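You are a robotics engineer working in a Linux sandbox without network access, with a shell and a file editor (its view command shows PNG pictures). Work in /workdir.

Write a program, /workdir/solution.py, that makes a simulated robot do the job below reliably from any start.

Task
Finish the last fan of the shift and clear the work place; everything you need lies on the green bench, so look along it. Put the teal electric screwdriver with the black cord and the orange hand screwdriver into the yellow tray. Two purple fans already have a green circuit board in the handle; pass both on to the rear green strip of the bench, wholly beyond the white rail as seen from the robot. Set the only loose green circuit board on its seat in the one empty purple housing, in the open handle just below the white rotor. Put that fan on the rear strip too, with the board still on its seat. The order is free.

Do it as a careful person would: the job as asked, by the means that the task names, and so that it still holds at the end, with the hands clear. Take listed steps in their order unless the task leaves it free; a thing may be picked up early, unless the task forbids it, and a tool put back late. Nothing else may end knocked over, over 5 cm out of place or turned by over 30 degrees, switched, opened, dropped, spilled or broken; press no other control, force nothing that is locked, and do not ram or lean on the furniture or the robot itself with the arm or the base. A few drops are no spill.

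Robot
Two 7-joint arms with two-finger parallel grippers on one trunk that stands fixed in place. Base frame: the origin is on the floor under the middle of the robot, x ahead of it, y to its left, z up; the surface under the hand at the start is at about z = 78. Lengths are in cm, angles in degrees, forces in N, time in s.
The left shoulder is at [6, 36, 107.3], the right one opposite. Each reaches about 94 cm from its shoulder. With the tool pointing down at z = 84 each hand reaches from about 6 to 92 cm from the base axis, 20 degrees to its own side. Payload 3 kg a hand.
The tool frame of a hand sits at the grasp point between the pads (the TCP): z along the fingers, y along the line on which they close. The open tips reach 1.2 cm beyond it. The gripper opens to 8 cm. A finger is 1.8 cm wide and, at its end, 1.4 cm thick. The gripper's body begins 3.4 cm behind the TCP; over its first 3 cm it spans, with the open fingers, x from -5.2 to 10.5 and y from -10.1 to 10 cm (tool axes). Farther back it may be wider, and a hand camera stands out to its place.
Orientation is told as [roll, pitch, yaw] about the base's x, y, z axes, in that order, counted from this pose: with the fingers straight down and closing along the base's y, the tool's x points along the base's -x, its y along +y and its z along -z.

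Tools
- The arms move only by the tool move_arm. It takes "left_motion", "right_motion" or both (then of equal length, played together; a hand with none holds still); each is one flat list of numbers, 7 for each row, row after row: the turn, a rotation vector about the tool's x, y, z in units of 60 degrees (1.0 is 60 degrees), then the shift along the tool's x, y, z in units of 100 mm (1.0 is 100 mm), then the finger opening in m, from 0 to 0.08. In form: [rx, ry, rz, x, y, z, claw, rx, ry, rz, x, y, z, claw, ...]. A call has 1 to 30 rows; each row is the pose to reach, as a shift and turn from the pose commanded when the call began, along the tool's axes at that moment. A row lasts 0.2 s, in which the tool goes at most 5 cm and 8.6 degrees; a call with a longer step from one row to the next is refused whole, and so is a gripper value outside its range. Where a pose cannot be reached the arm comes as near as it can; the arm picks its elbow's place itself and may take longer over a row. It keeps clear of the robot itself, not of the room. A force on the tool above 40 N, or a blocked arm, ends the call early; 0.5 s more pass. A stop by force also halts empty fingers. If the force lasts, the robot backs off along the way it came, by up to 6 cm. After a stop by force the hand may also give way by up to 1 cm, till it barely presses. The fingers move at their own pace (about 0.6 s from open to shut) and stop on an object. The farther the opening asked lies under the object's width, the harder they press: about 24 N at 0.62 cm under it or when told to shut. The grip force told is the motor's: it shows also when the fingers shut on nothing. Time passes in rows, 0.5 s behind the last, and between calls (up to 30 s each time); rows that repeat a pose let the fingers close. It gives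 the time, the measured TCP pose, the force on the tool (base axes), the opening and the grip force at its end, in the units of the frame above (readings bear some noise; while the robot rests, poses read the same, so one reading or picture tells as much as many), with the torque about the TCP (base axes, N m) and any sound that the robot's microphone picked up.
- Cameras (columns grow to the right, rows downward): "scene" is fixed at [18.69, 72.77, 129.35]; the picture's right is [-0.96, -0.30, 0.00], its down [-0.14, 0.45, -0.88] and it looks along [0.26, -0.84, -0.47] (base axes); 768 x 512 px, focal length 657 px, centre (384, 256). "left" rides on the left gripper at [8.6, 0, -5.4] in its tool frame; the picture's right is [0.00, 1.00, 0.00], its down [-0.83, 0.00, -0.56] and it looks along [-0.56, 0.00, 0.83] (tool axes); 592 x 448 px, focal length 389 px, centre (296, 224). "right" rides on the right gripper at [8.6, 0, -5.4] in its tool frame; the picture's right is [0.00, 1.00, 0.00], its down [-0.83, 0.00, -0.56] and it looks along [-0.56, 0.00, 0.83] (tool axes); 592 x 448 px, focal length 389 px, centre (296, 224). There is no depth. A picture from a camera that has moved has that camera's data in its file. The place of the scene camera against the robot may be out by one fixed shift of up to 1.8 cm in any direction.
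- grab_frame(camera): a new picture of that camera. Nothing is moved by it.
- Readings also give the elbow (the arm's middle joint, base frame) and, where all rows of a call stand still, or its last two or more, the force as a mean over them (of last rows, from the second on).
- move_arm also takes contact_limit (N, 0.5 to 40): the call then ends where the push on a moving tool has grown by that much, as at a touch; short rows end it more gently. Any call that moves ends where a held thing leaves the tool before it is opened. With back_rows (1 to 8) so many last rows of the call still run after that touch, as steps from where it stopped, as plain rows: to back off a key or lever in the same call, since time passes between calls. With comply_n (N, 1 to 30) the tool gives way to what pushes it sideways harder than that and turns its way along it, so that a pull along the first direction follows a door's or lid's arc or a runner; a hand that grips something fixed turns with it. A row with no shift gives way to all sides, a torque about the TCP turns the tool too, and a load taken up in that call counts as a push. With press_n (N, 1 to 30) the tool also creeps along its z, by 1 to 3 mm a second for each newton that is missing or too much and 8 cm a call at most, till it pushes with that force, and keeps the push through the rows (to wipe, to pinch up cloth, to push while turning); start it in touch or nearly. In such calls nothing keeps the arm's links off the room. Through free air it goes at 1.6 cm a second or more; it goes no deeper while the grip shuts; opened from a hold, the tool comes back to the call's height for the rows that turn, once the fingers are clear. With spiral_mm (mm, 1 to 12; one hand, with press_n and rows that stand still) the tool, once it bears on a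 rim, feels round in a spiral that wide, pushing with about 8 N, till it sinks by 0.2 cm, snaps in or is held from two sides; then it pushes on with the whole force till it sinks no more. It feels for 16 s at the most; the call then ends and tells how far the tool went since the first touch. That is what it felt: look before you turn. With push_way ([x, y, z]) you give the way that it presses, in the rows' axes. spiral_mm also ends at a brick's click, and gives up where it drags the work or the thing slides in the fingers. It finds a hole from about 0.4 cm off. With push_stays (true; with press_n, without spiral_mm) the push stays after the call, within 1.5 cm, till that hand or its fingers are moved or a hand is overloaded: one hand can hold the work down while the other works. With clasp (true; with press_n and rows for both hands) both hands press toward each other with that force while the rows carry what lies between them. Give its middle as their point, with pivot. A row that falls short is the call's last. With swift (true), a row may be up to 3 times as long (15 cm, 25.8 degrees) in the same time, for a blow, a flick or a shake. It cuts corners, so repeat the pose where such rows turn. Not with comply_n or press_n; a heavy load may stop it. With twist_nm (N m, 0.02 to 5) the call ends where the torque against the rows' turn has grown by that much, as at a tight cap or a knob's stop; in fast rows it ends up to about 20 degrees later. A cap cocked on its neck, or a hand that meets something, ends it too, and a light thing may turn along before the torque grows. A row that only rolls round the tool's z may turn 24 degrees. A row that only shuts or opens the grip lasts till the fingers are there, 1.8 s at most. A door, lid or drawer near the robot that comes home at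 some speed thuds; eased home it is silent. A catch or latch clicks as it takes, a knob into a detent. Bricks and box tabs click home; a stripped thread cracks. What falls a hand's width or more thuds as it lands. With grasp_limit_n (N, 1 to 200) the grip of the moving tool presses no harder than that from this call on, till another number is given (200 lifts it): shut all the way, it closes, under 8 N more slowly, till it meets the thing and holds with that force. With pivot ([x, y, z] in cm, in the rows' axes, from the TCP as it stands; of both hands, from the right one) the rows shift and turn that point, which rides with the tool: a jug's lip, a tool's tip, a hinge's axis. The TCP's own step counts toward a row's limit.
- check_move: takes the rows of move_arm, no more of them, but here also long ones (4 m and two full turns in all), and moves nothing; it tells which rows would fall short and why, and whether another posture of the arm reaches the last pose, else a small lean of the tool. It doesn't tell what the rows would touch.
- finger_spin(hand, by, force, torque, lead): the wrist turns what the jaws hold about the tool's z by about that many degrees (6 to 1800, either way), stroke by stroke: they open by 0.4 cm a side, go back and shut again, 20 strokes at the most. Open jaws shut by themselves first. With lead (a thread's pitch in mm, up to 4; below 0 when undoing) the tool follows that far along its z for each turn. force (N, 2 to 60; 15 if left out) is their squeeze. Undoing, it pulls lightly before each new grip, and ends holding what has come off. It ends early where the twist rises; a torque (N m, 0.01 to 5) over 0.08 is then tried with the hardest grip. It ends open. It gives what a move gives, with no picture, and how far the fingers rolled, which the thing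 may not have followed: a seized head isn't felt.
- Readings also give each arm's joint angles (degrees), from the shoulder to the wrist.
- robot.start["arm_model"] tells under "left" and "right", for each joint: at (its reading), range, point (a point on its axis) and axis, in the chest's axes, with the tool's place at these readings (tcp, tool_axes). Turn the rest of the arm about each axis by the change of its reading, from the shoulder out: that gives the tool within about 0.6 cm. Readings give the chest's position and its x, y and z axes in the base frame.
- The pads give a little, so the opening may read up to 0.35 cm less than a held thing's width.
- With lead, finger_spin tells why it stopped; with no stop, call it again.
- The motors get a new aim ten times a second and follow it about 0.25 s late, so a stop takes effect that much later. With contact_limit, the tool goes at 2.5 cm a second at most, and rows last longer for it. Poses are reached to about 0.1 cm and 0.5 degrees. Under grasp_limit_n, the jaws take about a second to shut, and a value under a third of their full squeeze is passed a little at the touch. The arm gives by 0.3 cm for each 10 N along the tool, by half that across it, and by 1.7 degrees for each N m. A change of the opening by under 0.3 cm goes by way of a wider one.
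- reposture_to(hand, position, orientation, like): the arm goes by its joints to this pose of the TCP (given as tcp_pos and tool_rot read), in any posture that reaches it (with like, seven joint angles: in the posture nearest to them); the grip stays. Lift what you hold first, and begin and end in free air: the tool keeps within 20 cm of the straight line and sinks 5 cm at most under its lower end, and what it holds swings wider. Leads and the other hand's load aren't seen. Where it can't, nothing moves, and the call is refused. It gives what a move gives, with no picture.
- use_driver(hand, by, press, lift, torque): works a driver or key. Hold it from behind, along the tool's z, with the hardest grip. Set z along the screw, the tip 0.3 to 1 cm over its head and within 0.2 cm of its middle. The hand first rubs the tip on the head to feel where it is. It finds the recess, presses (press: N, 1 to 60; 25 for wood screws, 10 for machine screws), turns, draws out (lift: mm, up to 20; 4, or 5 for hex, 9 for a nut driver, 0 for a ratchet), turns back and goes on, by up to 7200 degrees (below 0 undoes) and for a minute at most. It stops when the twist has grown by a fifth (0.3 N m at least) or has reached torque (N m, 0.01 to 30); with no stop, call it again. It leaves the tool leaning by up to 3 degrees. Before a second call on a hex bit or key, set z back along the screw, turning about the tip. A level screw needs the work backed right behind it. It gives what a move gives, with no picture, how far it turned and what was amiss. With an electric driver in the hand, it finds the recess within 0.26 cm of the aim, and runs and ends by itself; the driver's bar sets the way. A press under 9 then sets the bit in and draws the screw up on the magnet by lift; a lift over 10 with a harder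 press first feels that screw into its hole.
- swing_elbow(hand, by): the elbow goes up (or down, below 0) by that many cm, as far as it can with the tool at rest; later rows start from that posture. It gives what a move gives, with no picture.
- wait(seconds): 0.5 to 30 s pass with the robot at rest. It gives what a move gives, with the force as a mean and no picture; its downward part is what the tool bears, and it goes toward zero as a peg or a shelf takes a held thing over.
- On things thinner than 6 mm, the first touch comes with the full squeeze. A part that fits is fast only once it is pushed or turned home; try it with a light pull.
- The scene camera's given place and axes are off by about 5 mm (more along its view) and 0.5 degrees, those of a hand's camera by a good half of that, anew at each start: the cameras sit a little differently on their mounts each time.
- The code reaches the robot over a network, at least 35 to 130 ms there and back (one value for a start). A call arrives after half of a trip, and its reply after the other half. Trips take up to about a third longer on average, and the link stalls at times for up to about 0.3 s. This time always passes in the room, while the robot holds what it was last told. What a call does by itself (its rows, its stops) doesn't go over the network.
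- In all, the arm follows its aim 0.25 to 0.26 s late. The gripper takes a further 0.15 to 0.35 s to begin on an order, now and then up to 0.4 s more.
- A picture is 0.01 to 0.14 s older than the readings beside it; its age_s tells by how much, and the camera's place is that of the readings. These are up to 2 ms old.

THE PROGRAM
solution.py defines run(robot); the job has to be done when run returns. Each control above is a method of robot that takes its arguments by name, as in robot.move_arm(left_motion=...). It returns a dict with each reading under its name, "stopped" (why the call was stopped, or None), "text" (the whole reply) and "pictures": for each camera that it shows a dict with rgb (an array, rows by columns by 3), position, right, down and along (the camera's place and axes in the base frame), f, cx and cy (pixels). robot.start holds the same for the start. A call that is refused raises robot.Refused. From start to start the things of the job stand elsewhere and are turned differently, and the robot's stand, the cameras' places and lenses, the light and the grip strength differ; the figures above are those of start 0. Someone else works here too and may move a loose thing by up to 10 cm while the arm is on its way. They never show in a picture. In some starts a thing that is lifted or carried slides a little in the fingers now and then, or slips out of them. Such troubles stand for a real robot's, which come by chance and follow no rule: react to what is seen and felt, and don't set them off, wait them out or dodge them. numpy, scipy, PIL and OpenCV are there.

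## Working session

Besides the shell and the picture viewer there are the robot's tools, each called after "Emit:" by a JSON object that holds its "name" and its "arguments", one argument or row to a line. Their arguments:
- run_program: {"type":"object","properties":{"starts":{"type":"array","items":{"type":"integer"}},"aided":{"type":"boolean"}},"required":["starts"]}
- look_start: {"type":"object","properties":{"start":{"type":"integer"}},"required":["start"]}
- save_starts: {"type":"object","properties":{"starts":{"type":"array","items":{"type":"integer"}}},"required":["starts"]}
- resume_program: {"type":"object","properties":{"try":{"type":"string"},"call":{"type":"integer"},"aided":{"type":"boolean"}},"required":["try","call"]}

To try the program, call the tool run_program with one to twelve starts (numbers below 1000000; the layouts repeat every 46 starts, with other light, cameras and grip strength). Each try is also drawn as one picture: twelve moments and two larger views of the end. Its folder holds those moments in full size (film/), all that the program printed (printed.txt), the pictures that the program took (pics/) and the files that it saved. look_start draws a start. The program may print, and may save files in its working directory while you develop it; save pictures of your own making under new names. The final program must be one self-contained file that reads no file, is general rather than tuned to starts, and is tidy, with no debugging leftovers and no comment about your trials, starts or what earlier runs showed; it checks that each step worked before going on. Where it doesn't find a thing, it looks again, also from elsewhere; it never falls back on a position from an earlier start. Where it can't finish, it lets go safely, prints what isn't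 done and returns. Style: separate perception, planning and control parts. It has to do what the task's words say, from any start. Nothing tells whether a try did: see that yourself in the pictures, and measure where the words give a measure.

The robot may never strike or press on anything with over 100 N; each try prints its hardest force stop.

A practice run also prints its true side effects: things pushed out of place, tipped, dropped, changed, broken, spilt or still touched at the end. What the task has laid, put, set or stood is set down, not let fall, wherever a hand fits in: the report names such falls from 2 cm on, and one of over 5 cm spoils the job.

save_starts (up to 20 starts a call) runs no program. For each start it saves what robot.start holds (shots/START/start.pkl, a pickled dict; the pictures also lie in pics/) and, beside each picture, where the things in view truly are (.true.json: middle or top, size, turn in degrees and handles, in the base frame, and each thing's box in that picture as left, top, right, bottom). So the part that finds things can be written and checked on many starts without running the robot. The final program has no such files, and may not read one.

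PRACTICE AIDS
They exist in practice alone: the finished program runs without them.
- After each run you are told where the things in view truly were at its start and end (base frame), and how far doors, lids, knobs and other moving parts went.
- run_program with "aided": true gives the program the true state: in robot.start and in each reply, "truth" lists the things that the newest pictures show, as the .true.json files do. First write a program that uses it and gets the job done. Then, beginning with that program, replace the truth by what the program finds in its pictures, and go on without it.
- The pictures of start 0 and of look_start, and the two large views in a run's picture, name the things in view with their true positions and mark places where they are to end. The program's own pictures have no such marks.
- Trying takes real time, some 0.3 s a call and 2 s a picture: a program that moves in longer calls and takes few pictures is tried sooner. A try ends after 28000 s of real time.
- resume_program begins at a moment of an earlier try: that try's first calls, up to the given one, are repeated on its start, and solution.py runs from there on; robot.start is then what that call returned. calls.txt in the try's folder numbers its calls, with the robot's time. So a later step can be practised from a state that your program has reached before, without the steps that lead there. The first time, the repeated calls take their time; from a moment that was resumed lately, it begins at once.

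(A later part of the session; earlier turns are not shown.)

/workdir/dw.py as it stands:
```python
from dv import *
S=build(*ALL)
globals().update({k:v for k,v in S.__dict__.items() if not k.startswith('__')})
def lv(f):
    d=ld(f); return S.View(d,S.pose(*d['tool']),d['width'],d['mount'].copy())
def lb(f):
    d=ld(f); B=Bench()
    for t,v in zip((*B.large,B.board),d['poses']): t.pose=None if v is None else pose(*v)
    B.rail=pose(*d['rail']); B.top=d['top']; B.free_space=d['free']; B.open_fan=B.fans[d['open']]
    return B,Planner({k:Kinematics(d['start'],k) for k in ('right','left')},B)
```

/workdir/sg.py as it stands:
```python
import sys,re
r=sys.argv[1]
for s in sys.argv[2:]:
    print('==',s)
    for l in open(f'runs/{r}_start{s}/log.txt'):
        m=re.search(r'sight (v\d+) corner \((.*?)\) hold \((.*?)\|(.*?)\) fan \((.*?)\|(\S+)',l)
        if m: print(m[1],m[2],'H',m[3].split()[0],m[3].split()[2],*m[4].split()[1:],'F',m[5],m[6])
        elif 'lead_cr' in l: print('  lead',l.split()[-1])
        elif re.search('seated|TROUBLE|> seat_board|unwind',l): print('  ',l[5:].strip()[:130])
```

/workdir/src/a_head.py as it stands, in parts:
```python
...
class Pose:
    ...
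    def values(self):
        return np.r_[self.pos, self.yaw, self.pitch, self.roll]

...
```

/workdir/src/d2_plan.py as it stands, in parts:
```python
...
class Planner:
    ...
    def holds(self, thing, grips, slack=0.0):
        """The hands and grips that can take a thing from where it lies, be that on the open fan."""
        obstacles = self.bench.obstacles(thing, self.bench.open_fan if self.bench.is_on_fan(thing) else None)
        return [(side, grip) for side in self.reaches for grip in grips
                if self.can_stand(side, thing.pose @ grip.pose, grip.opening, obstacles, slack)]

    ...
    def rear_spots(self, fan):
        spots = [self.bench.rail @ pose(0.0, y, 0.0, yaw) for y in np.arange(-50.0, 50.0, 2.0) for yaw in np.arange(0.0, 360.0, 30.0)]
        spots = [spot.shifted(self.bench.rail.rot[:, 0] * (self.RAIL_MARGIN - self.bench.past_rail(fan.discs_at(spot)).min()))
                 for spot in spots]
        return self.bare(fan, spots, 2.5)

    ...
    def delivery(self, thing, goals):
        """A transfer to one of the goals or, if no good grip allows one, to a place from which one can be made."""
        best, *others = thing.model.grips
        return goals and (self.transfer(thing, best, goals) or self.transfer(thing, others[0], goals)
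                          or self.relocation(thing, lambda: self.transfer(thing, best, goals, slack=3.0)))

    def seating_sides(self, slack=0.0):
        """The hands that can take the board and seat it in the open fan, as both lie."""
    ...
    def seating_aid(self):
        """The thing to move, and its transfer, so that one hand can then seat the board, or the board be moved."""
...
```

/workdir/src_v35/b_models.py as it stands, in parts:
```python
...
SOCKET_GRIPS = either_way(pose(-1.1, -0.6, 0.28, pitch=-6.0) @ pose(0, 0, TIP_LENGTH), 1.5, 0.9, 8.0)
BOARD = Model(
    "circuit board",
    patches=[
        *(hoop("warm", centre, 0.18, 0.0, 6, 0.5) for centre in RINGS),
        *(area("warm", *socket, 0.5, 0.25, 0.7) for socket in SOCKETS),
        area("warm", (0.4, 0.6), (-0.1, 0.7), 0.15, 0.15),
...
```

Emit:
{"name": "run_program", "arguments": {
  "starts": [46,50,51,59,58,61,62,63,64,65]
}}

```text
start 46: the program ran to its end; ended at 230 s after 149 calls; force stops 0; side effects: none; picture: runs/036_start46/film.png
truly, at the start (base frame, cm): electric screwdriver middle [29.8, -25.9, 79.9], turned 7.0 degrees; yellow tray middle [50.8, -39.6, 80.0], turned -91.0 degrees; hand screwdriver middle [47.1, 21.3, 79.5], turned -76.0 degrees; right finished fan housing middle [63.0, 18.7, 81.3], turned -93.0 degrees; rear bench strip top [84.0, 1.0, 78.0], turned -90.0 degrees; left finished fan housing middle [63.0, 28.0, 81.3], turned -96.0 degrees; circuit board middle [56.3, -17.8, 78.4], turned -155.0 degrees; current fan board seat top [37.2, -0.2, 80.8], turned 56.0 degrees; current fan housing middle [36.5, -0.1, 80.5], turned 56.0 degrees; wide display plug middle [58.3, 18.7, 81.6], turned 57.0 degrees; display lead middle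 [61.3, 18.0, 82.4]; motor lead middle [62.2, 20.5, 82.6]; narrow motor plug middle [60.6, 21.5, 81.5], turned -93.0 degrees; fitted circuit board middle [62.3, 18.5, 82.1], turned -93.0 degrees; display lead middle [62.0, 26.3, 82.6]; wide display plug middle [60.3, 25.7, 81.5], turned -96.0 degrees
truly, at the end (base frame, cm): electric screwdriver middle [29.8, -25.9, 79.9], turned 7.0 degrees; yellow tray middle [50.8, -39.6, 80.0], turned -91.0 degrees; hand screwdriver middle [47.1, 21.3, 79.5], turned -76.0 degrees; right finished fan housing middle [63.0, 18.7, 81.3], turned -93.0 degrees; rear bench strip top [84.0, 1.0, 78.0], turned -90.0 degrees; left finished fan housing middle [63.0, 28.0, 81.3], turned -96.0 degrees; circuit board middle [37.2, -0.1, 81.2], turned 62.0 degrees; current fan board seat top [37.3, -0.1, 80.8], turned 61.0 degrees; current fan housing middle [36.5, 0.0, 80.5], turned 61.0 degrees; screwdriver plug middle [57.6, -71.0, 86.5], turned -90.0 degrees; screwdriver cord middle [38.7, -63.8, 78.5]
truly, parts that move: voltage knob turns from 0 (shut) to 240 (open) degrees: 0 at the start, 0 to 0 on the way, 0 at the end; tester switch turns from 0 (shut) to 24 (open) degrees: -0 at the start, -0 to -0 on the way, -0 at the end; current fan rotor turns from 0 (shut) to 360 (open) degrees: -0 at the start, -0 to 3.4 on the way, 3.4 at the end; left finished fan rotor turns from 0 (shut) to 360 (open) degrees: -0 at the start, -0 to -0 on the way, -0 at the end; right finished fan rotor turns from 0 (shut) to 360 (open) degrees: -0 at the start, -0 to -0 on the way, -0 at the end; start lever turns from 0 (shut) to 8 (open) degrees: -0 at the start, -0 to -0 on the way, -0 at the end; direction switch slides from 0 (shut) to 14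 (open) mm: 0 at the start, 0 to 0 on the way, 0 at the end; screwdriver bit turns from 0 (shut) to 360 (open) degrees: -0 at the start, -0 to -0 on the way, -0 at the end
All done.

start 50: the program ran to its end; ended at 280 s after 157 calls; force stops 0; side effects: none; picture: runs/036_start50/film.png
truly, at the start (base frame, cm): electric screwdriver middle [34.7, -16.0, 79.9], turned 7.0 degrees; yellow tray middle [55.8, -29.7, 80.0], turned -91.0 degrees; hand screwdriver middle [43.9, 32.3, 79.5], turned -175.0 degrees; right finished fan housing middle [68.0, 28.7, 81.3], turned -93.0 degrees; rear bench strip top [89.0, 11.0, 78.0], turned -90.0 degrees; left finished fan housing middle [68.0, 38.0, 81.3], turned -96.0 degrees; circuit board middle [61.8, 8.0, 78.4], turned 147.0 degrees; current fan board seat top [45.9, 13.9, 80.8], turned -68.0 degrees; current fan housing middle [46.4, 14.4, 80.5], turned -68.0 degrees; current fan rotor middle [50.9, 16.2, 82.0], turned to 0.0 degrees (shut 0.0, open 360.0); motor lead middle [44.5, 15.1, 81.6]; display lead middle [45.3, 12.9, 81.6]; narrow motor plug middle [41.7, 13.7, 80.8], turned 46.0 degrees; wide display plug middle [63.3, 28.7, 81.6], turned 57.0 degrees; wide display plug middle [42.4, 11.9, 80.8], turned 17.0 degrees; display lead middle [66.3, 28.0, 82.4]
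truly, at the end (base frame, cm): electric screwdriver middle [34.7, -16.0, 79.9], turned 7.0 degrees; yellow tray middle [55.8, -29.7, 80.0], turned -91.0 degrees; hand screwdriver middle [43.9, 32.3, 79.5], turned -175.0 degrees; right finished fan housing middle [68.0, 28.7, 81.3], turned -93.0 degrees; rear bench strip top [89.0, 11.0, 78.0], turned -90.0 degrees; left finished fan housing middle [68.0, 38.0, 81.3], turned -96.0 degrees; circuit board middle [43.2, 13.1, 81.2], turned -58.0 degrees; current fan board seat top [43.2, 13.0, 80.8], turned -58.0 degrees; current fan housing middle [43.6, 13.6, 80.5], turned -58.0 degrees; voltage knob middle [45.8, 74.7, 84.9], turned to 0.0 degrees (shut 0.0, open 240.0); screwdriver plug middle [62.6, -61.0, 86.5], turned -90.0 degrees; screwdriver cord middle [43.7, -53.8, 78.5]; motor tester middle [45.5, 80.5, 81.0], turned -90.0 degrees
truly, parts that move: current fan rotor turns from 0 (shut) to 360 (open) degrees: 0 at the start, -0.3 to 0.8 on the way, 0 at the end; voltage knob turns from 0 (shut) to 240 (open) degrees: 0 at the start, 0 to 0 on the way, 0 at the end; right finished fan rotor turns from 0 (shut) to 360 (open) degrees: -0 at the start, -0 to -0 on the way, -0 at the end; direction switch slides from 0 (shut) to 14 (open) mm: 0 at the start, 0 to 0 on the way, 0 at the end; start lever turns from 0 (shut) to 8 (open) degrees: -0 at the start, -0 to -0 on the way, -0 at the end; torque ring turns from 0 (shut) to 180 (open) degrees: 45 at the start, 45 to 45 on the way, 45 at the end; screwdriver bit turns from 0 (shut) to 360 (open) degrees: -0 at the start, -0 to -0 on the way, -0 at the end; left finished fan rotor turns from 0 (shut) to 360 (open) degrees: -0 at the start, -0 to -0 on the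 way, -0 at the end
All done.

start 51: the program ran to its end; ended at 336 s after 224 calls; force stops 0; side effects: none; picture: runs/036_start51/film.png
truly, at the start (base frame, cm): electric screwdriver middle [34.7, -21.0, 79.9], turned 7.0 degrees; yellow tray middle [58.8, -36.6, 80.1], turned 176.0 degrees; hand screwdriver middle [43.4, 21.9, 79.5], turned -8.0 degrees; right finished fan housing middle [68.0, 23.7, 81.3], turned -93.0 degrees; rear bench strip top [89.0, 6.0, 78.0], turned -90.0 degrees; left finished fan housing middle [68.0, 33.0, 81.3], turned -96.0 degrees; circuit board middle [60.0, -7.8, 78.4], turned -173.0 degrees; current fan board seat top [48.8, 7.6, 80.8], turned -135.0 degrees; current fan housing middle [49.5, 7.4, 80.5], turned -135.0 degrees; narrow motor plug middle [63.4, 33.6, 81.6], turned 4.0 degrees; display lead middle [67.0, 31.2, 82.6]; motor lead middle [66.5, 33.7, 82.4]; motor lead middle [67.2, 25.5, 82.6]; wide display plug middle [63.3, 23.7, 81.6], turned 57.0 degrees; wide display plug middle [65.3, 30.6, 81.5], turned -96.0 degrees; fitted circuit board middle [67.3, 32.7, 82.1], turned -96.0 degrees
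truly, at the end (base frame, cm): electric screwdriver middle [34.7, -21.0, 79.9], turned 7.0 degrees; yellow tray middle [58.8, -36.6, 80.1], turned 176.0 degrees; hand screwdriver middle [43.4, 21.9, 79.5], turned -8.0 degrees; right finished fan housing middle [68.0, 23.7, 81.3], turned -93.0 degrees; rear bench strip top [89.0, 6.0, 78.0], turned -90.0 degrees; left finished fan housing middle [68.0, 33.0, 81.3], turned -96.0 degrees; circuit board middle [46.5, 9.3, 81.2], turned -153.0 degrees; current fan board seat top [46.4, 9.3, 80.8], turned -152.0 degrees; current fan housing middle [47.0, 8.9, 80.5], turned -152.0 degrees; screwdriver plug middle [62.6, -66.0, 86.5], turned -90.0 degrees; screwdriver cord middle [43.7, -58.8, 78.6]; narrow motor plug middle [63.4, 33.6, 81.6], turned 4.0 degrees
truly, parts that move: voltage knob turns from 0 (shut) to 240 (open) degrees: 0 at the start, 0 to 0 on the way, 0 at the end; tester switch turns from 0 (shut) to 24 (open) degrees: -0 at the start, -0 to -0 on the way, -0 at the end; current fan rotor turns from 0 (shut) to 360 (open) degrees: 0 at the start, -2.6 to 0.8 on the way, 0 at the end; right finished fan rotor turns from 0 (shut) to 360 (open) degrees: -0 at the start, -0 to -0 on the way, -0 at the end; direction switch slides from 0 (shut) to 14 (open) mm: 0 at the start, 0 to 0 on the way, 0 at the end; torque ring turns from 0 (shut) to 180 (open) degrees: 45 at the start, 45 to 45 on the way, 45 at the end; screwdriver bit turns from 0 (shut) to 360 (open) degrees: -0 at the start, -0 to -0 on the way, -0 at the end; start lever turns from 0 (shut) to 8 (open) degrees: -0 at the start, -0 to -0 on the way, -0 at the end
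All done.

start 59: the program ran to its end; ended at 312 s after 186 calls; force stops 0; side effects: none; picture: runs/036_start59/film.png
truly, at the start (base frame, cm): electric screwdriver middle [24.7, -20.9, 79.9], turned 7.0 degrees; yellow tray middle [45.8, -34.7, 80.0], turned -91.0 degrees; hand screwdriver middle [29.6, 17.5, 79.5], turned -160.0 degrees; right finished fan housing middle [58.0, 23.7, 81.3], turned -93.0 degrees; rear bench strip top [79.0, 6.0, 78.0], turned -90.0 degrees; left finished fan housing middle [58.0, 33.0, 81.3], turned -96.0 degrees; circuit board middle [49.4, -7.8, 78.4], turned 91.0 degrees; current fan board seat top [29.5, 3.9, 80.8], turned -107.0 degrees; current fan housing middle [30.2, 4.0, 80.5], turned -107.0 degrees; wide display plug middle [53.3, 23.7, 81.6], turned 57.0 degrees; display lead middle [57.0, 31.2, 82.6]; motor lead middle [57.2, 25.5, 82.6]; narrow motor plug middle [53.4, 33.6, 81.6], turned 4.0 degrees; display lead middle [56.3, 23.0, 82.4]; motor lead middle [56.5, 33.7, 82.4]; wide display plug middle [55.3, 30.6, 81.5], turned -96.0 degrees
truly, at the end (base frame, cm): electric screwdriver middle [24.7, -20.9, 79.9], turned 7.0 degrees; yellow tray middle [45.8, -34.7, 80.0], turned -91.0 degrees; hand screwdriver middle [29.6, 17.5, 79.5], turned -160.0 degrees; right finished fan housing middle [58.0, 23.7, 81.3], turned -93.0 degrees; rear bench strip top [79.0, 6.0, 78.0], turned -90.0 degrees; left finished fan housing middle [58.0, 33.0, 81.3], turned -96.0 degrees; circuit board middle [31.7, 6.4, 81.2], turned -21.0 degrees; current fan board seat top [31.7, 6.3, 80.8], turned -21.0 degrees; current fan housing middle [31.7, 7.0, 80.5], turned -21.0 degrees; screwdriver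 plug middle [52.6, -66.0, 86.5], turned -90.0 degrees; voltage knob middle [35.8, 69.7, 84.9], turned to 0.0 degrees (shut 0.0, open 240.0); tester switch middle [29.7, 69.7, 83.9], turned to -0.0 degrees (shut 0.0, open 24.0); screwdriver cord middle [33.7, -58.8, 78.5]; motor tester middle [35.5, 75.5, 81.0], turned -90.0 degrees; tester cord middle [49.3, 80.3, 79.0]; tester plug middle [52.6, 89.0, 86.5], turned -90.0 degrees
truly, parts that move: voltage knob turns from 0 (shut) to 240 (open) degrees: 0 at the start, 0 to 0 on the way, 0 at the end; current fan rotor turns from 0 (shut) to 360 (open) degrees: 0 at the start, -2.1 to 0.3 on the way, -1.7 at the end; right finished fan rotor turns from 0 (shut) to 360 (open) degrees: -0 at the start, -0 to -0 on the way, -0 at the end; left finished fan rotor turns from 0 (shut) to 360 (open) degrees: -0 at the start, -0 to -0 on the way, -0 at the end; tester switch turns from 0 (shut) to 24 (open) degrees: -0 at the start, -0 to -0 on the way, -0 at the end; direction switch slides from 0 (shut) to 14 (open) mm: 0 at the start, 0 to 0 on the way, 0 at the end; torque ring turns from 0 (shut) to 180 (open) degrees: 45 at the start, 45 to 45 on the way, 45 at the end; start lever turns from 0 (shut) to 8 (open) degrees: -0 at the start, -0 to -0 on the way, -0 at the end
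All done.

start 58: the program ran to its end; ended at 253 s after 168 calls; force stops 0; side effects: none; picture: runs/036_start58/film.png
truly, at the start (base frame, cm): electric screwdriver middle [24.7, -20.9, 79.9], turned 7.0 degrees; yellow tray middle [45.5, -37.3, 80.0], turned -93.0 degrees; hand screwdriver middle [29.5, 23.0, 79.5], turned 128.0 degrees; right finished fan housing middle [58.0, 23.7, 81.3], turned -93.0 degrees; rear bench strip top [79.0, 6.0, 78.0], turned -90.0 degrees; left finished fan housing middle [58.0, 33.0, 81.3], turned -96.0 degrees; circuit board middle [51.6, -11.9, 78.4], turned -173.0 degrees; current fan board seat top [29.0, 7.2, 80.8], turned -88.0 degrees; current fan housing middle [29.7, 7.6, 80.5], turned -88.0 degrees; motor lead middle [56.5, 33.7, 82.4]; display lead middle [57.0, 31.2, 82.6]; fitted circuit board middle [57.3, 32.8, 82.1], turned -96.0 degrees; left finished fan rotor middle [62.8, 32.5, 82.8], turned to -0.0 degrees (shut 0.0, open 360.0); narrow motor plug middle [53.4, 33.6, 81.6], turned 4.0 degrees; wide display plug middle [55.3, 30.6, 81.5], turned -96.0 degrees; motor lead middle [57.2, 25.5, 82.6]
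truly, at the end (base frame, cm): electric screwdriver middle [24.7, -20.9, 79.9], turned 7.0 degrees; yellow tray middle [45.5, -37.3, 80.0], turned -93.0 degrees; hand screwdriver middle [29.5, 23.0, 79.5], turned 128.0 degrees; right finished fan housing middle [58.0, 23.7, 81.3], turned -93.0 degrees; rear bench strip top [79.0, 6.0, 78.0], turned -90.0 degrees; left finished fan housing middle [58.0, 33.0, 81.3], turned -96.0 degrees; circuit board middle [33.8, 5.0, 81.2], turned -69.0 degrees; current fan board seat top [33.8, 5.0, 80.8], turned -70.0 degrees; current fan housing middle [34.3, 5.5, 80.5], turned -70.0 degrees; screwdriver plug middle [52.6, -66.0, 86.5], turned -90.0 degrees; screwdriver cord middle [33.6, -59.0, 78.5]; narrow motor plug middle [53.4, 33.6, 81.6], turned 4.0 degrees; motor lead middle [56.5, 33.7, 82.4]; fitted circuit board middle [57.3, 32.8, 82.1], turned -96.0 degrees; display lead middle [57.0, 31.2, 82.6]; left finished fan rotor middle [62.8, 32.5, 82.8], turned to -0.0 degrees (shut 0.0, open 360.0)
truly, parts that move: left finished fan rotor turns from 0 (shut) to 360 (open) degrees: -0 at the start, -0 to -0 on the way, -0 at the end; current fan rotor turns from 0 (shut) to 360 (open) degrees: 0 at the start, 0 to 2 on the way, 2 at the end; right finished fan rotor turns from 0 (shut) to 360 (open) degrees: -0 at the start, -0 to -0 on the way, -0 at the end; direction switch slides from 0 (shut) to 14 (open) mm: 0 at the start, 0 to 0 on the way, 0 at the end; torque ring turns from 0 (shut) to 180 (open) degrees: 45 at the start, 45 to 45 on the way, 45 at the end; screwdriver bit turns from 0 (shut) to 360 (open) degrees: -0 at the start, -0 to -0 on the way, -0 at the end; start lever turns from 0 (shut) to 8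 (open) degrees: -0 at the start, -0 to -0 on the way, -0 at the end
All done.

start 61: the program ran to its end; ended at 253 s after 179 calls; force stops 0; side effects: none; picture: runs/036_start61/film.png
truly, at the start (base frame, cm): electric screwdriver middle [24.8, -20.9, 79.9], turned 7.0 degrees; yellow tray middle [45.8, -34.6, 80.0], turned -91.0 degrees; hand screwdriver middle [43.8, 21.6, 79.5], turned -102.0 degrees; right finished fan housing middle [58.0, 23.7, 81.3], turned -93.0 degrees; rear bench strip top [79.0, 6.0, 78.0], turned -90.0 degrees; left finished fan housing middle [58.0, 33.0, 81.3], turned -96.0 degrees; circuit board middle [50.5, -12.8, 78.4], turned -1.0 degrees; current fan board seat top [38.7, 4.2, 80.8], turned -99.0 degrees; current fan housing middle [39.4, 4.4, 80.5], turned -99.0 degrees; motor lead middle [57.2, 25.5, 82.6]; display lead middle [56.3, 23.0, 82.4]; display lead middle [57.0, 31.3, 82.6]; fitted circuit board middle [57.3, 23.5, 82.1], turned -93.0 degrees; wide display plug middle [53.3, 23.7, 81.6], turned 57.0 degrees; narrow motor plug middle [55.6, 26.5, 81.5], turned -93.0 degrees; right finished fan rotor middle [62.8, 23.5, 82.8], turned to -0.0 degrees (shut 0.0, open 360.0)
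truly, at the end (base frame, cm): electric screwdriver middle [24.8, -20.9, 79.9], turned 7.0 degrees; yellow tray middle [45.8, -34.6, 80.0], turned -91.0 degrees; hand screwdriver middle [43.8, 21.6, 79.5], turned -102.0 degrees; right finished fan housing middle [58.0, 23.7, 81.3], turned -93.0 degrees; rear bench strip top [79.0, 6.0, 78.0], turned -90.0 degrees; left finished fan housing middle [58.0, 33.0, 81.3], turned -96.0 degrees; circuit board middle [38.5, 3.7, 81.2], turned -96.0 degrees; current fan board seat top [38.5, 3.6, 80.8], turned -96.0 degrees; current fan housing middle [39.2, 3.9, 80.5], turned -96.0 degrees; screwdriver plug middle [52.6, -66.0, 86.5], turned -90.0 degrees; voltage knob middle [35.8, 69.7, 84.9], turned to 0.0 degrees (shut 0.0, open 240.0); tester switch middle [29.7, 69.7, 83.9], turned to -0.0 degrees (shut 0.0, open 24.0); screwdriver cord middle [33.7, -58.8, 78.5]; motor tester middle [35.5, 75.5, 81.0], turned -90.0 degrees; tester cord middle [49.2, 80.3, 79.0]; motor lead middle [56.4, 33.7, 82.4]
truly, parts that move: right finished fan rotor turns from 0 (shut) to 360 (open) degrees: -0 at the start, -0 to -0 on the way, -0 at the end; current fan rotor turns from 0 (shut) to 360 (open) degrees: 0 at the start, -0.1 to 5.6 on the way, 5.6 at the end; left finished fan rotor turns from 0 (shut) to 360 (open) degrees: -0 at the start, -0 to -0 on the way, -0 at the end; voltage knob turns from 0 (shut) to 240 (open) degrees: 0 at the start, 0 to 0 on the way, 0 at the end; tester switch turns from 0 (shut) to 24 (open) degrees: -0 at the start, -0 to -0 on the way, -0 at the end; direction switch slides from 0 (shut) to 14 (open) mm: 0 at the start, 0 to 0 on the way, 0 at the end; torque ring turns from 0 (shut) to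 180 (open) degrees: 45 at the start, 45 to 45 on the way, 45 at the end; start lever turns from 0 (shut) to 8 (open) degrees: -0 at the start, -0 to -0 on the way, -0 at the end
All done.

start 62: the program ran to its end; ended at 310 s after 203 calls; force stops 0; side effects: none; picture: runs/036_start62/film.png
truly, at the start (base frame, cm): electric screwdriver middle [24.8, -20.9, 79.9], turned 7.0 degrees; yellow tray middle [45.8, -34.6, 80.0], turned -91.0 degrees; hand screwdriver middle [39.3, 23.5, 79.5], turned 88.0 degrees; right finished fan housing middle [58.0, 23.7, 81.3], turned -93.0 degrees; rear bench strip top [79.0, 6.0, 78.0], turned -90.0 degrees; left finished fan housing middle [58.0, 33.0, 81.3], turned -96.0 degrees; circuit board middle [48.0, 14.3, 78.4], turned -22.0 degrees; current fan board seat top [35.7, 2.9, 80.8], turned 94.0 degrees; current fan housing middle [35.0, 2.5, 80.5], turned 94.0 degrees; screw tray middle [38.2, -9.9, 79.5], turned -100.0 degrees; motor lead middle [36.6, 1.3, 81.6]; display lead middle [36.6, 3.6, 81.6]; motor lead middle [56.4, 33.7, 82.4]; display lead middle [57.0, 31.3, 82.6]; narrow motor plug middle [53.4, 33.6, 81.6], turned 4.0 degrees; fitted circuit board middle [57.3, 32.8, 82.1], turned -96.0 degrees
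truly, at the end (base frame, cm): electric screwdriver middle [24.8, -20.9, 79.9], turned 7.0 degrees; yellow tray middle [45.8, -34.6, 80.0], turned -91.0 degrees; hand screwdriver middle [39.3, 23.5, 79.5], turned 88.0 degrees; right finished fan housing middle [58.0, 23.7, 81.3], turned -93.0 degrees; rear bench strip top [79.0, 6.0, 78.0], turned -90.0 degrees; left finished fan housing middle [58.0, 33.0, 81.3], turned -96.0 degrees; circuit board middle [35.0, 3.4, 81.2], turned 97.0 degrees; current fan board seat top [35.0, 3.5, 80.8], turned 98.0 degrees; current fan housing middle [34.4, 3.1, 80.5], turned 98.0 degrees; screwdriver plug middle [52.6, -66.0, 86.5], turned -90.0 degrees; screwdriver cord middle [33.7, -58.8, 78.5]; narrow motor plug middle [53.4, 33.6, 81.6], turned 4.0 degrees; motor lead middle [56.4, 33.7, 82.4]; fitted circuit board middle [57.3, 32.8, 82.1], turned -96.0 degrees; display lead middle [57.0, 31.3, 82.6]; left finished fan rotor middle [62.8, 32.5, 82.8], turned to -0.0 degrees (shut 0.0, open 360.0)
truly, parts that move: voltage knob turns from 0 (shut) to 240 (open) degrees: 0 at the start, 0 to 0 on the way, 0 at the end; current fan rotor turns from 0 (shut) to 360 (open) degrees: 0 at the start, -0.1 to 3.5 on the way, 3.4 at the end; right finished fan rotor turns from 0 (shut) to 360 (open) degrees: -0 at the start, -0 to -0 on the way, -0 at the end; left finished fan rotor turns from 0 (shut) to 360 (open) degrees: -0 at the start, -0 to -0 on the way, -0 at the end; direction switch slides from 0 (shut) to 14 (open) mm: 0 at the start, 0 to 0 on the way, 0 at the end; torque ring turns from 0 (shut) to 180 (open) degrees: 45 at the start, 45 to 45 on the way, 45 at the end; screwdriver bit turns from 0 (shut) to 360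 (open) degrees: -0 at the start, -0 to -0 on the way, -0 at the end; start lever turns from 0 (shut) to 8 (open) degrees: -0 at the start, -0 to -0 on the way, -0 at the end
All done.

start 63: the program ran to its end; ended at 102 s after 32 calls; force stops 0; side effects: none; picture: runs/036_start63/film.png
truly, at the start (base frame, cm): electric screwdriver middle [34.8, -25.9, 79.9], turned 7.0 degrees; yellow tray middle [55.8, -39.6, 80.0], turned -91.0 degrees; hand screwdriver middle [41.5, 14.3, 79.5], turned -46.0 degrees; right finished fan housing middle [68.0, 18.7, 81.3], turned -93.0 degrees; rear bench strip top [89.0, 1.0, 78.0], turned -90.0 degrees; left finished fan housing middle [68.0, 28.0, 81.3], turned -96.0 degrees; circuit board middle [62.8, 10.1, 78.4], turned 133.0 degrees; current fan housing middle [42.8, 0.0, 80.5], turned -89.0 degrees; wide display plug middle [63.3, 18.7, 81.6], turned 57.0 degrees; narrow motor plug middle [63.4, 28.6, 81.6], turned 4.0 degrees; display lead middle [66.3, 18.0, 82.4]; narrow motor plug middle [65.6, 21.5, 81.5], turned -93.0 degrees; motor lead middle [67.2, 20.5, 82.6]; wide display plug middle [65.3, 25.7, 81.5], turned -96.0 degrees; display lead middle [67.0, 26.3, 82.6]; motor lead middle [66.4, 28.7, 82.4]
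truly, at the end (base frame, cm): electric screwdriver middle [34.8, -25.9, 79.9], turned 7.0 degrees; yellow tray middle [55.8, -39.6, 80.0], turned -91.0 degrees; hand screwdriver middle [41.5, 14.3, 79.5], turned -46.0 degrees; right finished fan housing middle [68.0, 18.7, 81.3], turned -93.0 degrees; rear bench strip top [89.0, 1.0, 78.0], turned -90.0 degrees; left finished fan housing middle [68.0, 28.0, 81.3], turned -96.0 degrees; circuit board middle [62.8, 10.1, 78.4], turned 133.0 degrees; current fan housing middle [42.8, 0.0, 80.5], turned -89.0 degrees; tester switch middle [39.7, 64.7, 83.9], turned to -0.0 degrees (shut 0.0, open 24.0); motor tester middle [45.5, 70.5, 81.0], turned -90.0 degrees; screwdriver cord middle [43.7, -63.8, 78.5]; screwdriver plug middle [62.6, -71.0, 86.5], turned -90.0 degrees; direction switch middle [38.0, -27.8, 79.9], slid to 0.0 (shut 0.0, open 1.4)
truly, parts that move: tester switch turns from 0 (shut) to 24 (open) degrees: -0 at the start, -0 to -0 on the way, -0 at the end; direction switch slides from 0 (shut) to 14 (open) mm: 0 at the start, 0 to 0 on the way, 0 at the end; voltage knob turns from 0 (shut) to 240 (open) degrees: 0 at the start, 0 to 0 on the way, 0 at the end; current fan rotor turns from 0 (shut) to 360 (open) degrees: 0 at the start, 0 to 0 on the way, 0 at the end; start lever turns from 0 (shut) to 8 (open) degrees: -0 at the start, -0 to -0 on the way, -0 at the end; screwdriver bit turns from 0 (shut) to 360 (open) degrees: -0 at the start, -0 to -0 on the way, -0 at the end; torque ring turns from 0 (shut) to 180 (open) degrees: 45 at the start, 45 to 45 on the way, 45 at the end; right finished fan rotor turns from 0 (shut) to 360 (open) degrees: -0 at the start, -0 to -0 on the way, -0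 at the end
board onto its seat: no hand has a way to move the fan
Not done: board onto its seat

start 64: the program ran to its end; ended at 365 s after 233 calls; force stops 0; side effects: none; picture: runs/036_start64/film.png
truly, at the start (base frame, cm): electric screwdriver middle [34.7, -21.0, 79.9], turned 7.0 degrees; yellow tray middle [55.8, -34.7, 80.0], turned -91.0 degrees; hand screwdriver middle [40.3, 25.4, 79.5], turned -172.0 degrees; right finished fan housing middle [68.0, 23.7, 81.3], turned -93.0 degrees; rear bench strip top [89.0, 6.0, 78.0], turned -90.0 degrees; left finished fan housing middle [68.0, 33.0, 81.3], turned -96.0 degrees; circuit board middle [57.0, 1.2, 78.4], turned 96.0 degrees; current fan board seat top [37.7, 9.5, 80.8], turned -142.0 degrees; current fan housing middle [38.4, 9.2, 80.5], turned -142.0 degrees; narrow motor plug middle [63.4, 33.6, 81.6], turned 4.0 degrees; motor lead middle [66.5, 33.7, 82.4]; wide display plug middle [65.3, 30.6, 81.5], turned -96.0 degrees; display lead middle [67.0, 31.2, 82.6]; wide display plug middle [63.3, 23.7, 81.6], turned 57.0 degrees; fitted circuit board middle [67.3, 32.7, 82.1], turned -96.0 degrees; narrow motor plug middle [65.6, 26.5, 81.5], turned -93.0 degrees
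truly, at the end (base frame, cm): electric screwdriver middle [34.7, -21.0, 79.9], turned 7.0 degrees; yellow tray middle [55.8, -34.7, 80.0], turned -91.0 degrees; hand screwdriver middle [40.3, 25.4, 79.5], turned -172.0 degrees; right finished fan housing middle [68.0, 23.7, 81.3], turned -93.0 degrees; rear bench strip top [89.0, 6.0, 78.0], turned -90.0 degrees; left finished fan housing middle [68.0, 33.0, 81.3], turned -96.0 degrees; circuit board middle [40.2, 8.5, 81.2], turned 121.0 degrees; current fan board seat top [40.2, 8.6, 80.8], turned 120.0 degrees; current fan housing middle [39.8, 8.0, 80.5], turned 120.0 degrees; screwdriver plug middle [62.6, -66.0, 86.5], turned -90.0 degrees; screwdriver cord middle [43.7, -58.8, 78.5]; narrow motor plug middle [63.4, 33.6, 81.6], turned 4.0 degrees
truly, parts that move: voltage knob turns from 0 (shut) to 240 (open) degrees: 0 at the start, 0 to 0 on the way, 0 at the end; tester switch turns from 0 (shut) to 24 (open) degrees: -0 at the start, -0 to -0 on the way, -0 at the end; current fan rotor turns from 0 (shut) to 360 (open) degrees: 0 at the start, 0 to 3.9 on the way, 3.9 at the end; start lever turns from 0 (shut) to 8 (open) degrees: -0 at the start, -0 to -0 on the way, -0 at the end; direction switch slides from 0 (shut) to 14 (open) mm: 0 at the start, 0 to 0 on the way, 0 at the end; torque ring turns from 0 (shut) to 180 (open) degrees: 45 at the start, 45 to 45 on the way, 45 at the end; screwdriver bit turns from 0 (shut) to 360 (open) degrees: -0 at the start, -0 to -0 on the way, -0 at the end; right finished fan rotor turns from 0 (shut) to 360 (open) degrees: -0 at the start, -0 to -0 on the way, -0 at the end
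All done.

start 65: the program ran to its end; ended at 195 s after 122 calls; force stops 0; side effects: none; picture: runs/036_start65/film.png
truly, at the start (base frame, cm): electric screwdriver middle [34.7, -21.0, 79.9], turned 7.0 degrees; yellow tray middle [55.8, -34.7, 80.0], turned -91.0 degrees; hand screwdriver middle [55.7, 26.5, 79.5], turned 89.0 degrees; right finished fan housing middle [68.0, 23.7, 81.3], turned -93.0 degrees; rear bench strip top [89.0, 6.0, 78.0], turned -90.0 degrees; left finished fan housing middle [68.0, 33.0, 81.3], turned -96.0 degrees; circuit board middle [49.1, 1.0, 78.4], turned 22.0 degrees; current fan board seat top [40.5, 13.6, 80.8], turned 79.0 degrees; current fan housing middle [39.8, 13.4, 80.5], turned 79.0 degrees; wide display plug middle [63.3, 23.7, 81.6], turned 57.0 degrees; display lead middle [66.3, 23.0, 82.4]; motor lead middle [67.2, 25.5, 82.6]; display lead middle [67.0, 31.2, 82.6]; narrow motor plug middle [63.4, 33.6, 81.6], turned 4.0 degrees; narrow motor plug middle [65.6, 26.5, 81.5], turned -93.0 degrees; wide display plug middle [65.3, 30.6, 81.5], turned -96.0 degrees
truly, at the end (base frame, cm): electric screwdriver middle [34.7, -21.0, 79.9], turned 7.0 degrees; yellow tray middle [55.8, -34.7, 80.0], turned -91.0 degrees; hand screwdriver middle [55.7, 26.5, 79.5], turned 89.0 degrees; right finished fan housing middle [68.0, 23.7, 81.3], turned -93.0 degrees; rear bench strip top [89.0, 6.0, 78.0], turned -90.0 degrees; left finished fan housing middle [68.0, 33.0, 81.3], turned -96.0 degrees; circuit board middle [40.9, 14.0, 81.2], turned 85.0 degrees; current fan board seat top [40.9, 14.1, 80.8], turned 85.0 degrees; current fan housing middle [40.2, 13.8, 80.5], turned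 85.0 degrees; voltage knob middle [45.8, 69.7, 84.9], turned to 0.0 degrees (shut 0.0, open 240.0); tester switch middle [39.7, 69.7, 83.9], turned to -0.0 degrees (shut 0.0, open 24.0); screwdriver plug middle [62.6, -66.0, 86.5], turned -90.0 degrees; screwdriver cord middle [43.7, -58.8, 78.5]; motor tester middle [45.5, 75.5, 81.0], turned -90.0 degrees; tester cord middle [59.3, 80.3, 79.0]
truly, parts that move: voltage knob turns from 0 (shut) to 240 (open) degrees: 0 at the start, 0 to 0 on the way, 0 at the end; tester switch turns from 0 (shut) to 24 (open) degrees: -0 at the start, -0 to -0 on the way, -0 at the end; current fan rotor turns from 0 (shut) to 360 (open) degrees: 0 at the start, 0 to 3.7 on the way, 3.7 at the end; screwdriver bit turns from 0 (shut) to 360 (open) degrees: -0 at the start, -0 to -0 on the way, -0 at the end; right finished fan rotor turns from 0 (shut) to 360 (open) degrees: -0 at the start, -0 to -0 on the way, -0 at the end; direction switch slides from 0 (shut) to 14 (open) mm: 0 at the start, 0 to 0 on the way, 0 at the end; torque ring turns from 0 (shut) to 180 (open) degrees: 45 at the start, 45 to 45 on the way, 45 at the end; start lever turns from 0 (shut) to 8 (open) degrees: -0 at the start, -0 to -0 on the way, -0 at the end
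All done.
```

```bash
cd /workdir; python sg.py 036 46 50 51 59 58 61 62 64 65 | grep -E "==|seated|seat_b|TROUB|lead"; cat runs/036_start63/log.txt | cut -c1-150; grep -c "sight v" runs/036*/log.txt; grep STOP runs/036*/log.txt | cut -c1-150
```

```text
== 46
   > seat_board  left False
  lead True
   seated True (-0.04 0.06 0.09|0.5 2.6 0.5)
   seated True (-0.06 -0.01 0.04|1.0 0.8 0.1)
== 50
   > seat_board  right False
  lead True
   seated False (-0.04 0.15 0.23|-2.5 1.5 1.1)
   seated True (0.01 0.04 0.18|-0.6 1.1 -0.8)
   seated True (-0.03 0.04 0.03|0.2 0.8 0.6)
== 51
   > seat_board  right False
  lead True
   seated False (0.06 0.09 0.34|-1.9 0.6 0.9)
   seated False (-0.07 -0.02 0.29|-3.5 4.5 -3.5)
   seated False (0.00 0.07 0.21|-0.8 1.7 -2.6)
   seated True (-0.05 0.04 0.04|-0.5 0.8 0.1)
== 59
   > seat_board  left False
  lead True
   seated False (-0.04 0.12 0.21|-1.4 1.0 1.4)
   seated False (-0.02 0.14 0.14|-1.8 0.6 4.5)
   seated False (-0.08 0.13 0.22|-1.5 1.0 0.5)
   seated True (-0.05 0.10 0.19|-1.1 1.1 0.3)
   seated True (-0.02 0.06 0.03|0.1 0.3 0.4)
== 58
   > seat_board  right False
  lead True
   seated True (-0.03 0.05 0.10|-0.1 3.5 -1.0)
   seated True (-0.04 -0.01 0.03|0.8 0.8 0.2)
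== 61
   > seat_board  right False
  lead True
   seated False (-0.05 0.05 0.13|0.9 3.7 1.7)
   seated False (-0.04 0.16 0.29|0.9 -1.1 0.9)
   seated True (0.01 0.03 0.15|-0.2 0.9 -0.8)
   seated True (-0.03 0.02 0.04|0.1 0.7 -0.0)
== 62
   > seat_board  left False
  lead False
  lead True
   seated False (-0.33 0.06 0.28|1.4 14.7 5.0)
   seated False (0.26 -0.03 0.91|0.4 -2.6 -4.8)
   seated True (-0.06 -0.02 0.03|-0.2 0.7 0.5)
== 64
   > seat_board  left False
  lead True
   seated False (0.04 -0.01 0.21|-0.4 3.2 -0.2)
   seated True (0.00 0.05 0.13|0.2 2.8 -1.1)
   seated True (-0.04 0.01 0.04|0.6 0.9 0.5)
== 65
   > seat_board  left False
  lead True
   seated True (-0.01 0.02 0.15|0.5 1.3 0.2)
   seated True (-0.06 0.00 0.03|-0.5 0.4 0.6)
   0 > pursue  survey of the bench, and with it the whole job 
  72    confirm v7 fan fit0.96(42.89 0.01 78.00|-88.8 0.0 0.0) moved 0.2
  72    emptiness v7 (42.89 0.01 78.00|-88.8 0.0 0.0) => 0.60
  85    confirm v8 fan fit0.95(68.05 27.97 78.80|-96.0 0.0 0.0) moved 0.8
  85    emptiness v8 (68.05 27.97 78.80|-96.0 0.0 0.0) => -0.21
 121    fit_leaning_fan [v9] (66.53 18.50 78.00|-96.0 0.0 0.0) => fit0.96(68.09 18.75 78.85|-93.1 -0.2 0.4)
 121    confirm v9 fan fit0.96(68.09 18.75 78.85|-93.1 -0.2 0.4) moved 0.9
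 121    emptiness v9 (68.09 18.75 78.85|-93.1 -0.2 0.4) => -0.21
 133    confirm v10 circuit board fit0.95(62.95 9.96 78.44|132.9 12.0 0.0) moved 0.4
 133 > pursue  board onto its seat 
 138    confirm v11 fan fit0.90(42.86 0.03 78.00|-88.9 0.0 0.0) moved 0.0
 139    board_on_fan v11 fan(42.86 0.03 78.00|-88.9 0.0 0.0) => None
 145    confirm v12 circuit board fit0.97(62.93 9.94 78.44|132.9 12.0 0.0) moved 0.0
 163 > bring  fan(42.86 0.03 78.00|-88.9 0.0 0.0) None
 163  ! bring Impasse no hand has a way to move the fan
 182 end
runs/036_start46/log.txt:13
runs/036_start50/log.txt:13
runs/036_start51/log.txt:25
runs/036_start58/log.txt:15
runs/036_start59/log.txt:19
runs/036_start61/log.txt:19
runs/036_start62/log.txt:19
runs/036_start63/log.txt:0
runs/036_start64/log.txt:23
runs/036_start65/log.txt:9
runs/036_start50/log.txt: 167    STOP right (39.26 12.77 80.97|-158.2 0.1 -0.1) F 2 stopped in row 1 (right hand): the force on the tool changed by as
runs/036_start58/log.txt: 132    STOP right (28.09 7.41 80.98|-177.4 -0.1 0.1) F 1 stopped in row 1 (right hand): the force on the tool changed by as 
runs/036_start62/log.txt: 486    STOP left (37.02 2.20 82.65|-83.1 21.0 -4.1) F 9 
```

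```bash
cd /workdir; python sg.py 036 62 51 59; cat > t61.py <<'E'
from dw import *
import glob
B,P=lb(glob.glob('runs/036_start63/b*.pkl')[0])
print(P.seating_sides(), P.holds(B.board,SOCKET_GRIPS[:1],3.0),P.holds(B.board,BOARD.grips[0]))
for f in B.fans:
    if f is not B.open_fan:
        t=P.delivery(f,P.rear_spots(f)); print(t and (t.side,t.goal.values.round(1))); f.pose=t.goal
print(P.seating_sides())
th,t=P.seating_aid(); print(th.model.name,t and (t.side,t.goal.values.round(1)))
E
python t61.py
```

```text
== 62
   > seat_board  left False
v24 0.07 -2.05 5.47|-0.7 29.9 9.0 H -1.18 1.52 5.8 1.1 F 0.04 0.01 0.01 0.2
v25 0.24 -1.90 3.78|-0.2 30.7 8.4 H -1.18 1.53 6.0 1.2 F 0.00 0.01 0.02 0.1
v26 1.01 -2.10 3.13|-2.9 20.0 8.0 H -1.15 1.55 6.0 1.1 F 0.36 0.00 0.00 2.9
v27 1.22 -2.06 3.13|-1.7 20.0 7.8 H -1.13 1.56 5.9 1.0 F 0.23 0.01 0.01 2.0
v28 1.42 -2.16 3.14|-0.5 19.9 8.2 H -1.16 1.55 5.8 1.0 F 0.09 0.11 -0.02 0.7
  lead False
v29 0.61 -1.74 3.10|-10.5 18.6 8.0 H -1.10 1.57 4.4 0.6 F 0.61 -0.34 0.00 10.5
v30 1.18 -2.01 3.01|-2.5 20.7 8.8 H -1.11 1.56 4.9 1.3 F 0.20 -0.07 0.01 2.2
v31 1.28 -2.12 3.00|-1.3 20.4 8.4 H -1.13 1.55 5.0 1.4 F 0.15 0.01 0.02 1.6
  lead True
v32 2.46 -1.72 3.87|8.3 -5.2 -0.4 H -1.16 1.52 5.0 1.1 F -0.33 -0.04 -0.02 -8.1
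v33 2.08 -2.13 3.68|2.2 -4.9 0.1 H -1.13 1.54 5.1 1.1 F -0.24 0.05 0.01 -1.9
v34 2.27 -1.87 3.81|3.7 -5.0 -0.2 H -1.15 1.55 4.9 0.9 F -0.39 -0.04 -0.01 -3.3
v35 2.08 -2.12 3.74|0.6 -5.0 1.2 H -1.12 1.56 5.0 1.7 F -0.11 0.05 -0.01 -1.0
v36 2.06 -2.08 3.72|1.2 -5.0 -0.9 H -1.12 1.55 5.0 1.0 F -0.14 0.02 0.00 -1.1
v37 1.98 -2.08 3.83|0.6 -5.0 -0.2 H -1.14 1.53 5.0 0.6 F -0.10 0.02 0.01 -0.8
v38 1.72 -2.05 3.06|-2.2 3.3 8.3 H -1.12 1.57 5.1 0.7 F 0.04 -0.06 -0.02 1.7
v39 1.37 -2.07 2.81|1.4 14.7 5.0 H -1.13 1.24 17.8 5.5 F 0.09 -0.09 0.01 -0.3
   seated False (-0.33 0.06 0.28|1.4 14.7 5.0)
v40 2.01 -2.17 4.29|-0.4 -1.1 -8.9 H -1.50 0.76 16.4 -4.0 F 0.17 -0.03 -0.03 0.1
v41 2.05 -2.20 4.17|0.4 -2.6 -4.8 H -1.53 0.75 15.6 -5.2 F -0.01 0.05 0.01 -0.4
   seated False (0.26 -0.03 0.91|0.4 -2.6 -4.8)
v42 1.95 -2.29 3.69|0.1 2.4 -3.4 H -1.51 0.75 16.2 -5.1 F -0.10 0.40 -0.04 -0.7
   seated True (-0.06 -0.02 0.03|-0.2 0.7 0.5)
== 51
   > seat_board  right False
v24 0.22 -1.98 5.42|0.5 30.5 9.1 H -1.26 1.49 6.6 0.9 F 0.02 0.02 0.00 0.3
v25 0.26 -2.04 3.87|-0.4 29.9 7.8 H -1.27 1.48 6.3 0.9 F -0.02 -0.00 0.01 0.0
v26 1.35 -2.13 3.18|-1.1 20.0 8.0 H -1.28 1.48 6.5 0.8 F 0.11 -0.03 0.03 1.2
  lead True
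v27 1.89 -2.10 3.86|0.8 -5.1 0.1 H -1.28 1.47 6.2 0.8 F -0.03 0.07 -0.00 -0.9
v28 1.87 -2.15 3.49|-0.2 0.0 0.1 H -1.28 1.48 6.0 1.0 F 0.02 0.02 -0.00 0.1
v29 1.75 -2.19 3.15|-0.5 3.6 8.0 H -1.29 1.49 6.9 0.9 F 0.05 0.07 -0.02 0.8
v30 1.79 -2.14 3.37|-1.9 0.6 0.9 H -1.25 1.46 4.7 3.0 F -0.03 -0.03 -0.03 1.8
   seated False (0.06 0.09 0.34|-1.9 0.6 0.9)
v31 1.93 -2.14 3.54|0.7 0.4 0.5 H -1.26 1.45 4.9 3.4 F -0.13 0.01 0.00 -0.7
v32 1.79 -2.12 3.13|-3.0 2.6 8.6 H -1.28 1.43 4.7 4.1 F -0.04 -0.02 0.02 2.8
v33 1.62 -2.30 3.31|-3.5 4.5 -3.5 H -1.19 1.51 4.7 3.2 F 0.06 0.02 -0.05 3.0
   seated False (-0.07 -0.02 0.29|-3.5 4.5 -3.5)
v34 1.82 -2.23 3.53|-0.6 0.1 -1.9 H -1.21 1.49 4.3 2.7 F 0.01 0.12 0.09 0.9
v35 2.07 -1.88 3.67|2.9 -1.1 0.0 H -1.26 1.44 3.3 2.8 F -0.13 -0.14 -0.00 -3.4
v36 2.01 -1.93 3.78|1.9 -4.9 0.3 H -1.25 1.43 3.5 2.9 F -0.16 -0.09 0.00 -2.1
v37 2.20 -1.87 3.79|4.3 -5.1 0.1 H -1.26 1.43 3.3 3.0 F -0.21 -0.13 -0.01 -4.6
v38 2.06 -1.93 3.70|2.9 -4.7 -0.4 H -1.23 1.47 3.7 2.5 F -0.16 -0.11 -0.01 -2.7
v39 1.96 -2.06 3.84|1.0 -5.3 0.1 H -1.25 1.44 3.6 2.8 F -0.04 -0.04 0.02 -1.1
v42 2.08 -2.15 3.78|2.5 -2.8 -1.6 H -1.18 1.44 0.8 0.8 F -0.10 0.00 -0.00 -2.7
v43 2.05 -1.98 3.80|1.2 -5.4 0.2 H -1.19 1.44 0.5 1.1 F -0.07 -0.06 -0.01 -1.2
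v44 2.14 -1.83 3.81|3.8 -4.9 -0.1 H -1.20 1.45 0.6 1.0 F -0.17 -0.10 0.01 -3.5
v45 2.04 -2.02 3.80|1.9 -5.2 0.3 H -1.22 1.42 0.4 1.2 F -0.11 -0.07 -0.01 -2.0
v46 2.02 -1.84 3.66|3.6 -4.2 -0.1 H -1.20 1.46 0.9 1.2 F -0.11 -0.08 0.02 -3.2
v47 1.94 -1.89 3.58|1.8 0.7 -0.1 H -1.17 1.48 1.5 0.7 F -0.08 -0.14 -0.03 -1.8
v48 1.77 -1.90 3.17|-0.1 3.0 6.7 H -1.16 1.50 1.9 1.0 F -0.00 -0.09 -0.01 0.2
v49 1.79 -1.99 3.21|-1.7 2.7 7.6 H -1.16 1.48 1.4 0.9 F 0.00 -0.09 0.02 1.9
v50 1.76 -2.14 3.30|-0.8 1.7 -2.6 H -1.16 1.47 0.3 0.3 F 0.11 0.04 -0.04 0.5
   seated False (0.00 0.07 0.21|-0.8 1.7 -2.6)
   seated True (-0.05 0.04 0.04|-0.5 0.8 0.1)
== 59
   > seat_board  left False
v24 0.13 -2.04 5.43|-1.2 31.2 9.0 H -1.26 1.43 7.0 1.3 F 0.07 0.00 0.01 0.2
v25 0.26 -1.98 3.81|0.1 29.3 7.4 H -1.26 1.40 7.0 1.0 F -0.01 -0.01 0.02 0.0
v26 1.29 -2.04 3.06|-1.6 18.6 7.6 H -1.22 1.46 6.1 0.9 F 0.17 -0.01 0.01 1.6
v27 1.48 -2.06 3.11|-0.7 19.7 8.1 H -1.24 1.45 6.2 1.2 F 0.06 0.02 0.02 0.5
  lead True
v28 1.83 -2.31 3.81|0.1 -5.6 0.2 H -1.24 1.46 5.8 1.9 F -0.03 0.20 0.01 -0.4
v29 1.78 -2.21 3.60|0.7 0.3 -0.5 H -1.24 1.46 6.0 1.0 F 0.07 0.12 -0.04 -0.1
v30 1.81 -2.13 3.52|0.1 -0.1 0.1 H -1.25 1.47 5.9 1.0 F 0.04 0.07 -0.00 0.1
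v31 1.75 -2.08 3.13|-0.6 2.5 7.4 H -1.23 1.48 5.8 0.7 F 0.05 0.01 0.01 0.6
v32 1.70 -2.10 3.21|-1.4 1.0 1.4 H -1.19 1.46 4.8 2.8 F 0.10 -0.05 0.02 2.2
   seated False (-0.04 0.12 0.21|-1.4 1.0 1.4)
v33 1.80 -2.24 3.52|-0.4 0.2 -0.1 H -1.21 1.46 4.8 2.7 F 0.03 0.11 -0.02 0.3
v34 1.76 -2.19 3.53|-0.6 0.3 -0.2 H -1.21 1.45 4.9 2.5 F 0.08 0.02 0.00 0.7
v35 1.72 -2.14 3.16|-0.3 7.1 0.8 H -1.36 1.28 9.1 -3.6 F 0.06 0.06 -0.01 -0.1
v36 1.71 -2.08 3.08|-1.8 0.6 4.5 H -1.24 1.52 6.6 4.5 F 0.07 0.08 -0.03 2.6
   seated False (-0.02 0.14 0.14|-1.8 0.6 4.5)
v37 1.83 -2.15 3.57|0.4 -0.6 -0.6 H -1.24 1.50 5.8 4.2 F 0.04 -0.00 0.02 -0.4
v38 1.67 -2.08 3.11|-1.0 2.4 7.7 H -1.21 1.53 5.4 4.0 F 0.07 -0.05 0.02 1.0
v39 1.66 -2.10 3.24|-1.5 1.0 0.5 H -1.21 1.50 4.6 4.7 F 0.16 -0.08 0.01 1.6
   seated False (-0.08 0.13 0.22|-1.5 1.0 0.5)
v40 1.86 -2.20 3.57|-0.6 0.3 -0.2 H -1.23 1.48 5.1 4.5 F -0.01 0.05 0.00 0.6
v41 1.67 -2.19 3.08|-0.7 3.2 7.7 H -1.20 1.51 5.0 4.2 F 0.09 0.08 -0.03 0.7
v42 1.70 -2.11 3.21|-1.1 1.1 0.3 H -1.17 1.52 4.7 4.7 F 0.10 -0.16 0.05 1.6
   seated True (-0.05 0.10 0.19|-1.1 1.1 0.3)
   unwind left (26.90 4.16 102.00|200.2 34.2 0.0) [-7, -32, 82, 161, -5, 26, -82]
   seated True (-0.02 0.06 0.03|0.1 0.3 0.4)
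[] [] []
('left', array([ 86.2,  28.1,  78. , -89.5,  -0. ,   0. ]))
('left', array([ 86.3,  16.1,  78. , -89.5,  -0. ,   0. ]))
['right']
fan ('right', array([ 42.9,   0. ,  78. , -88.9,  -0. ,   0. ]))
```

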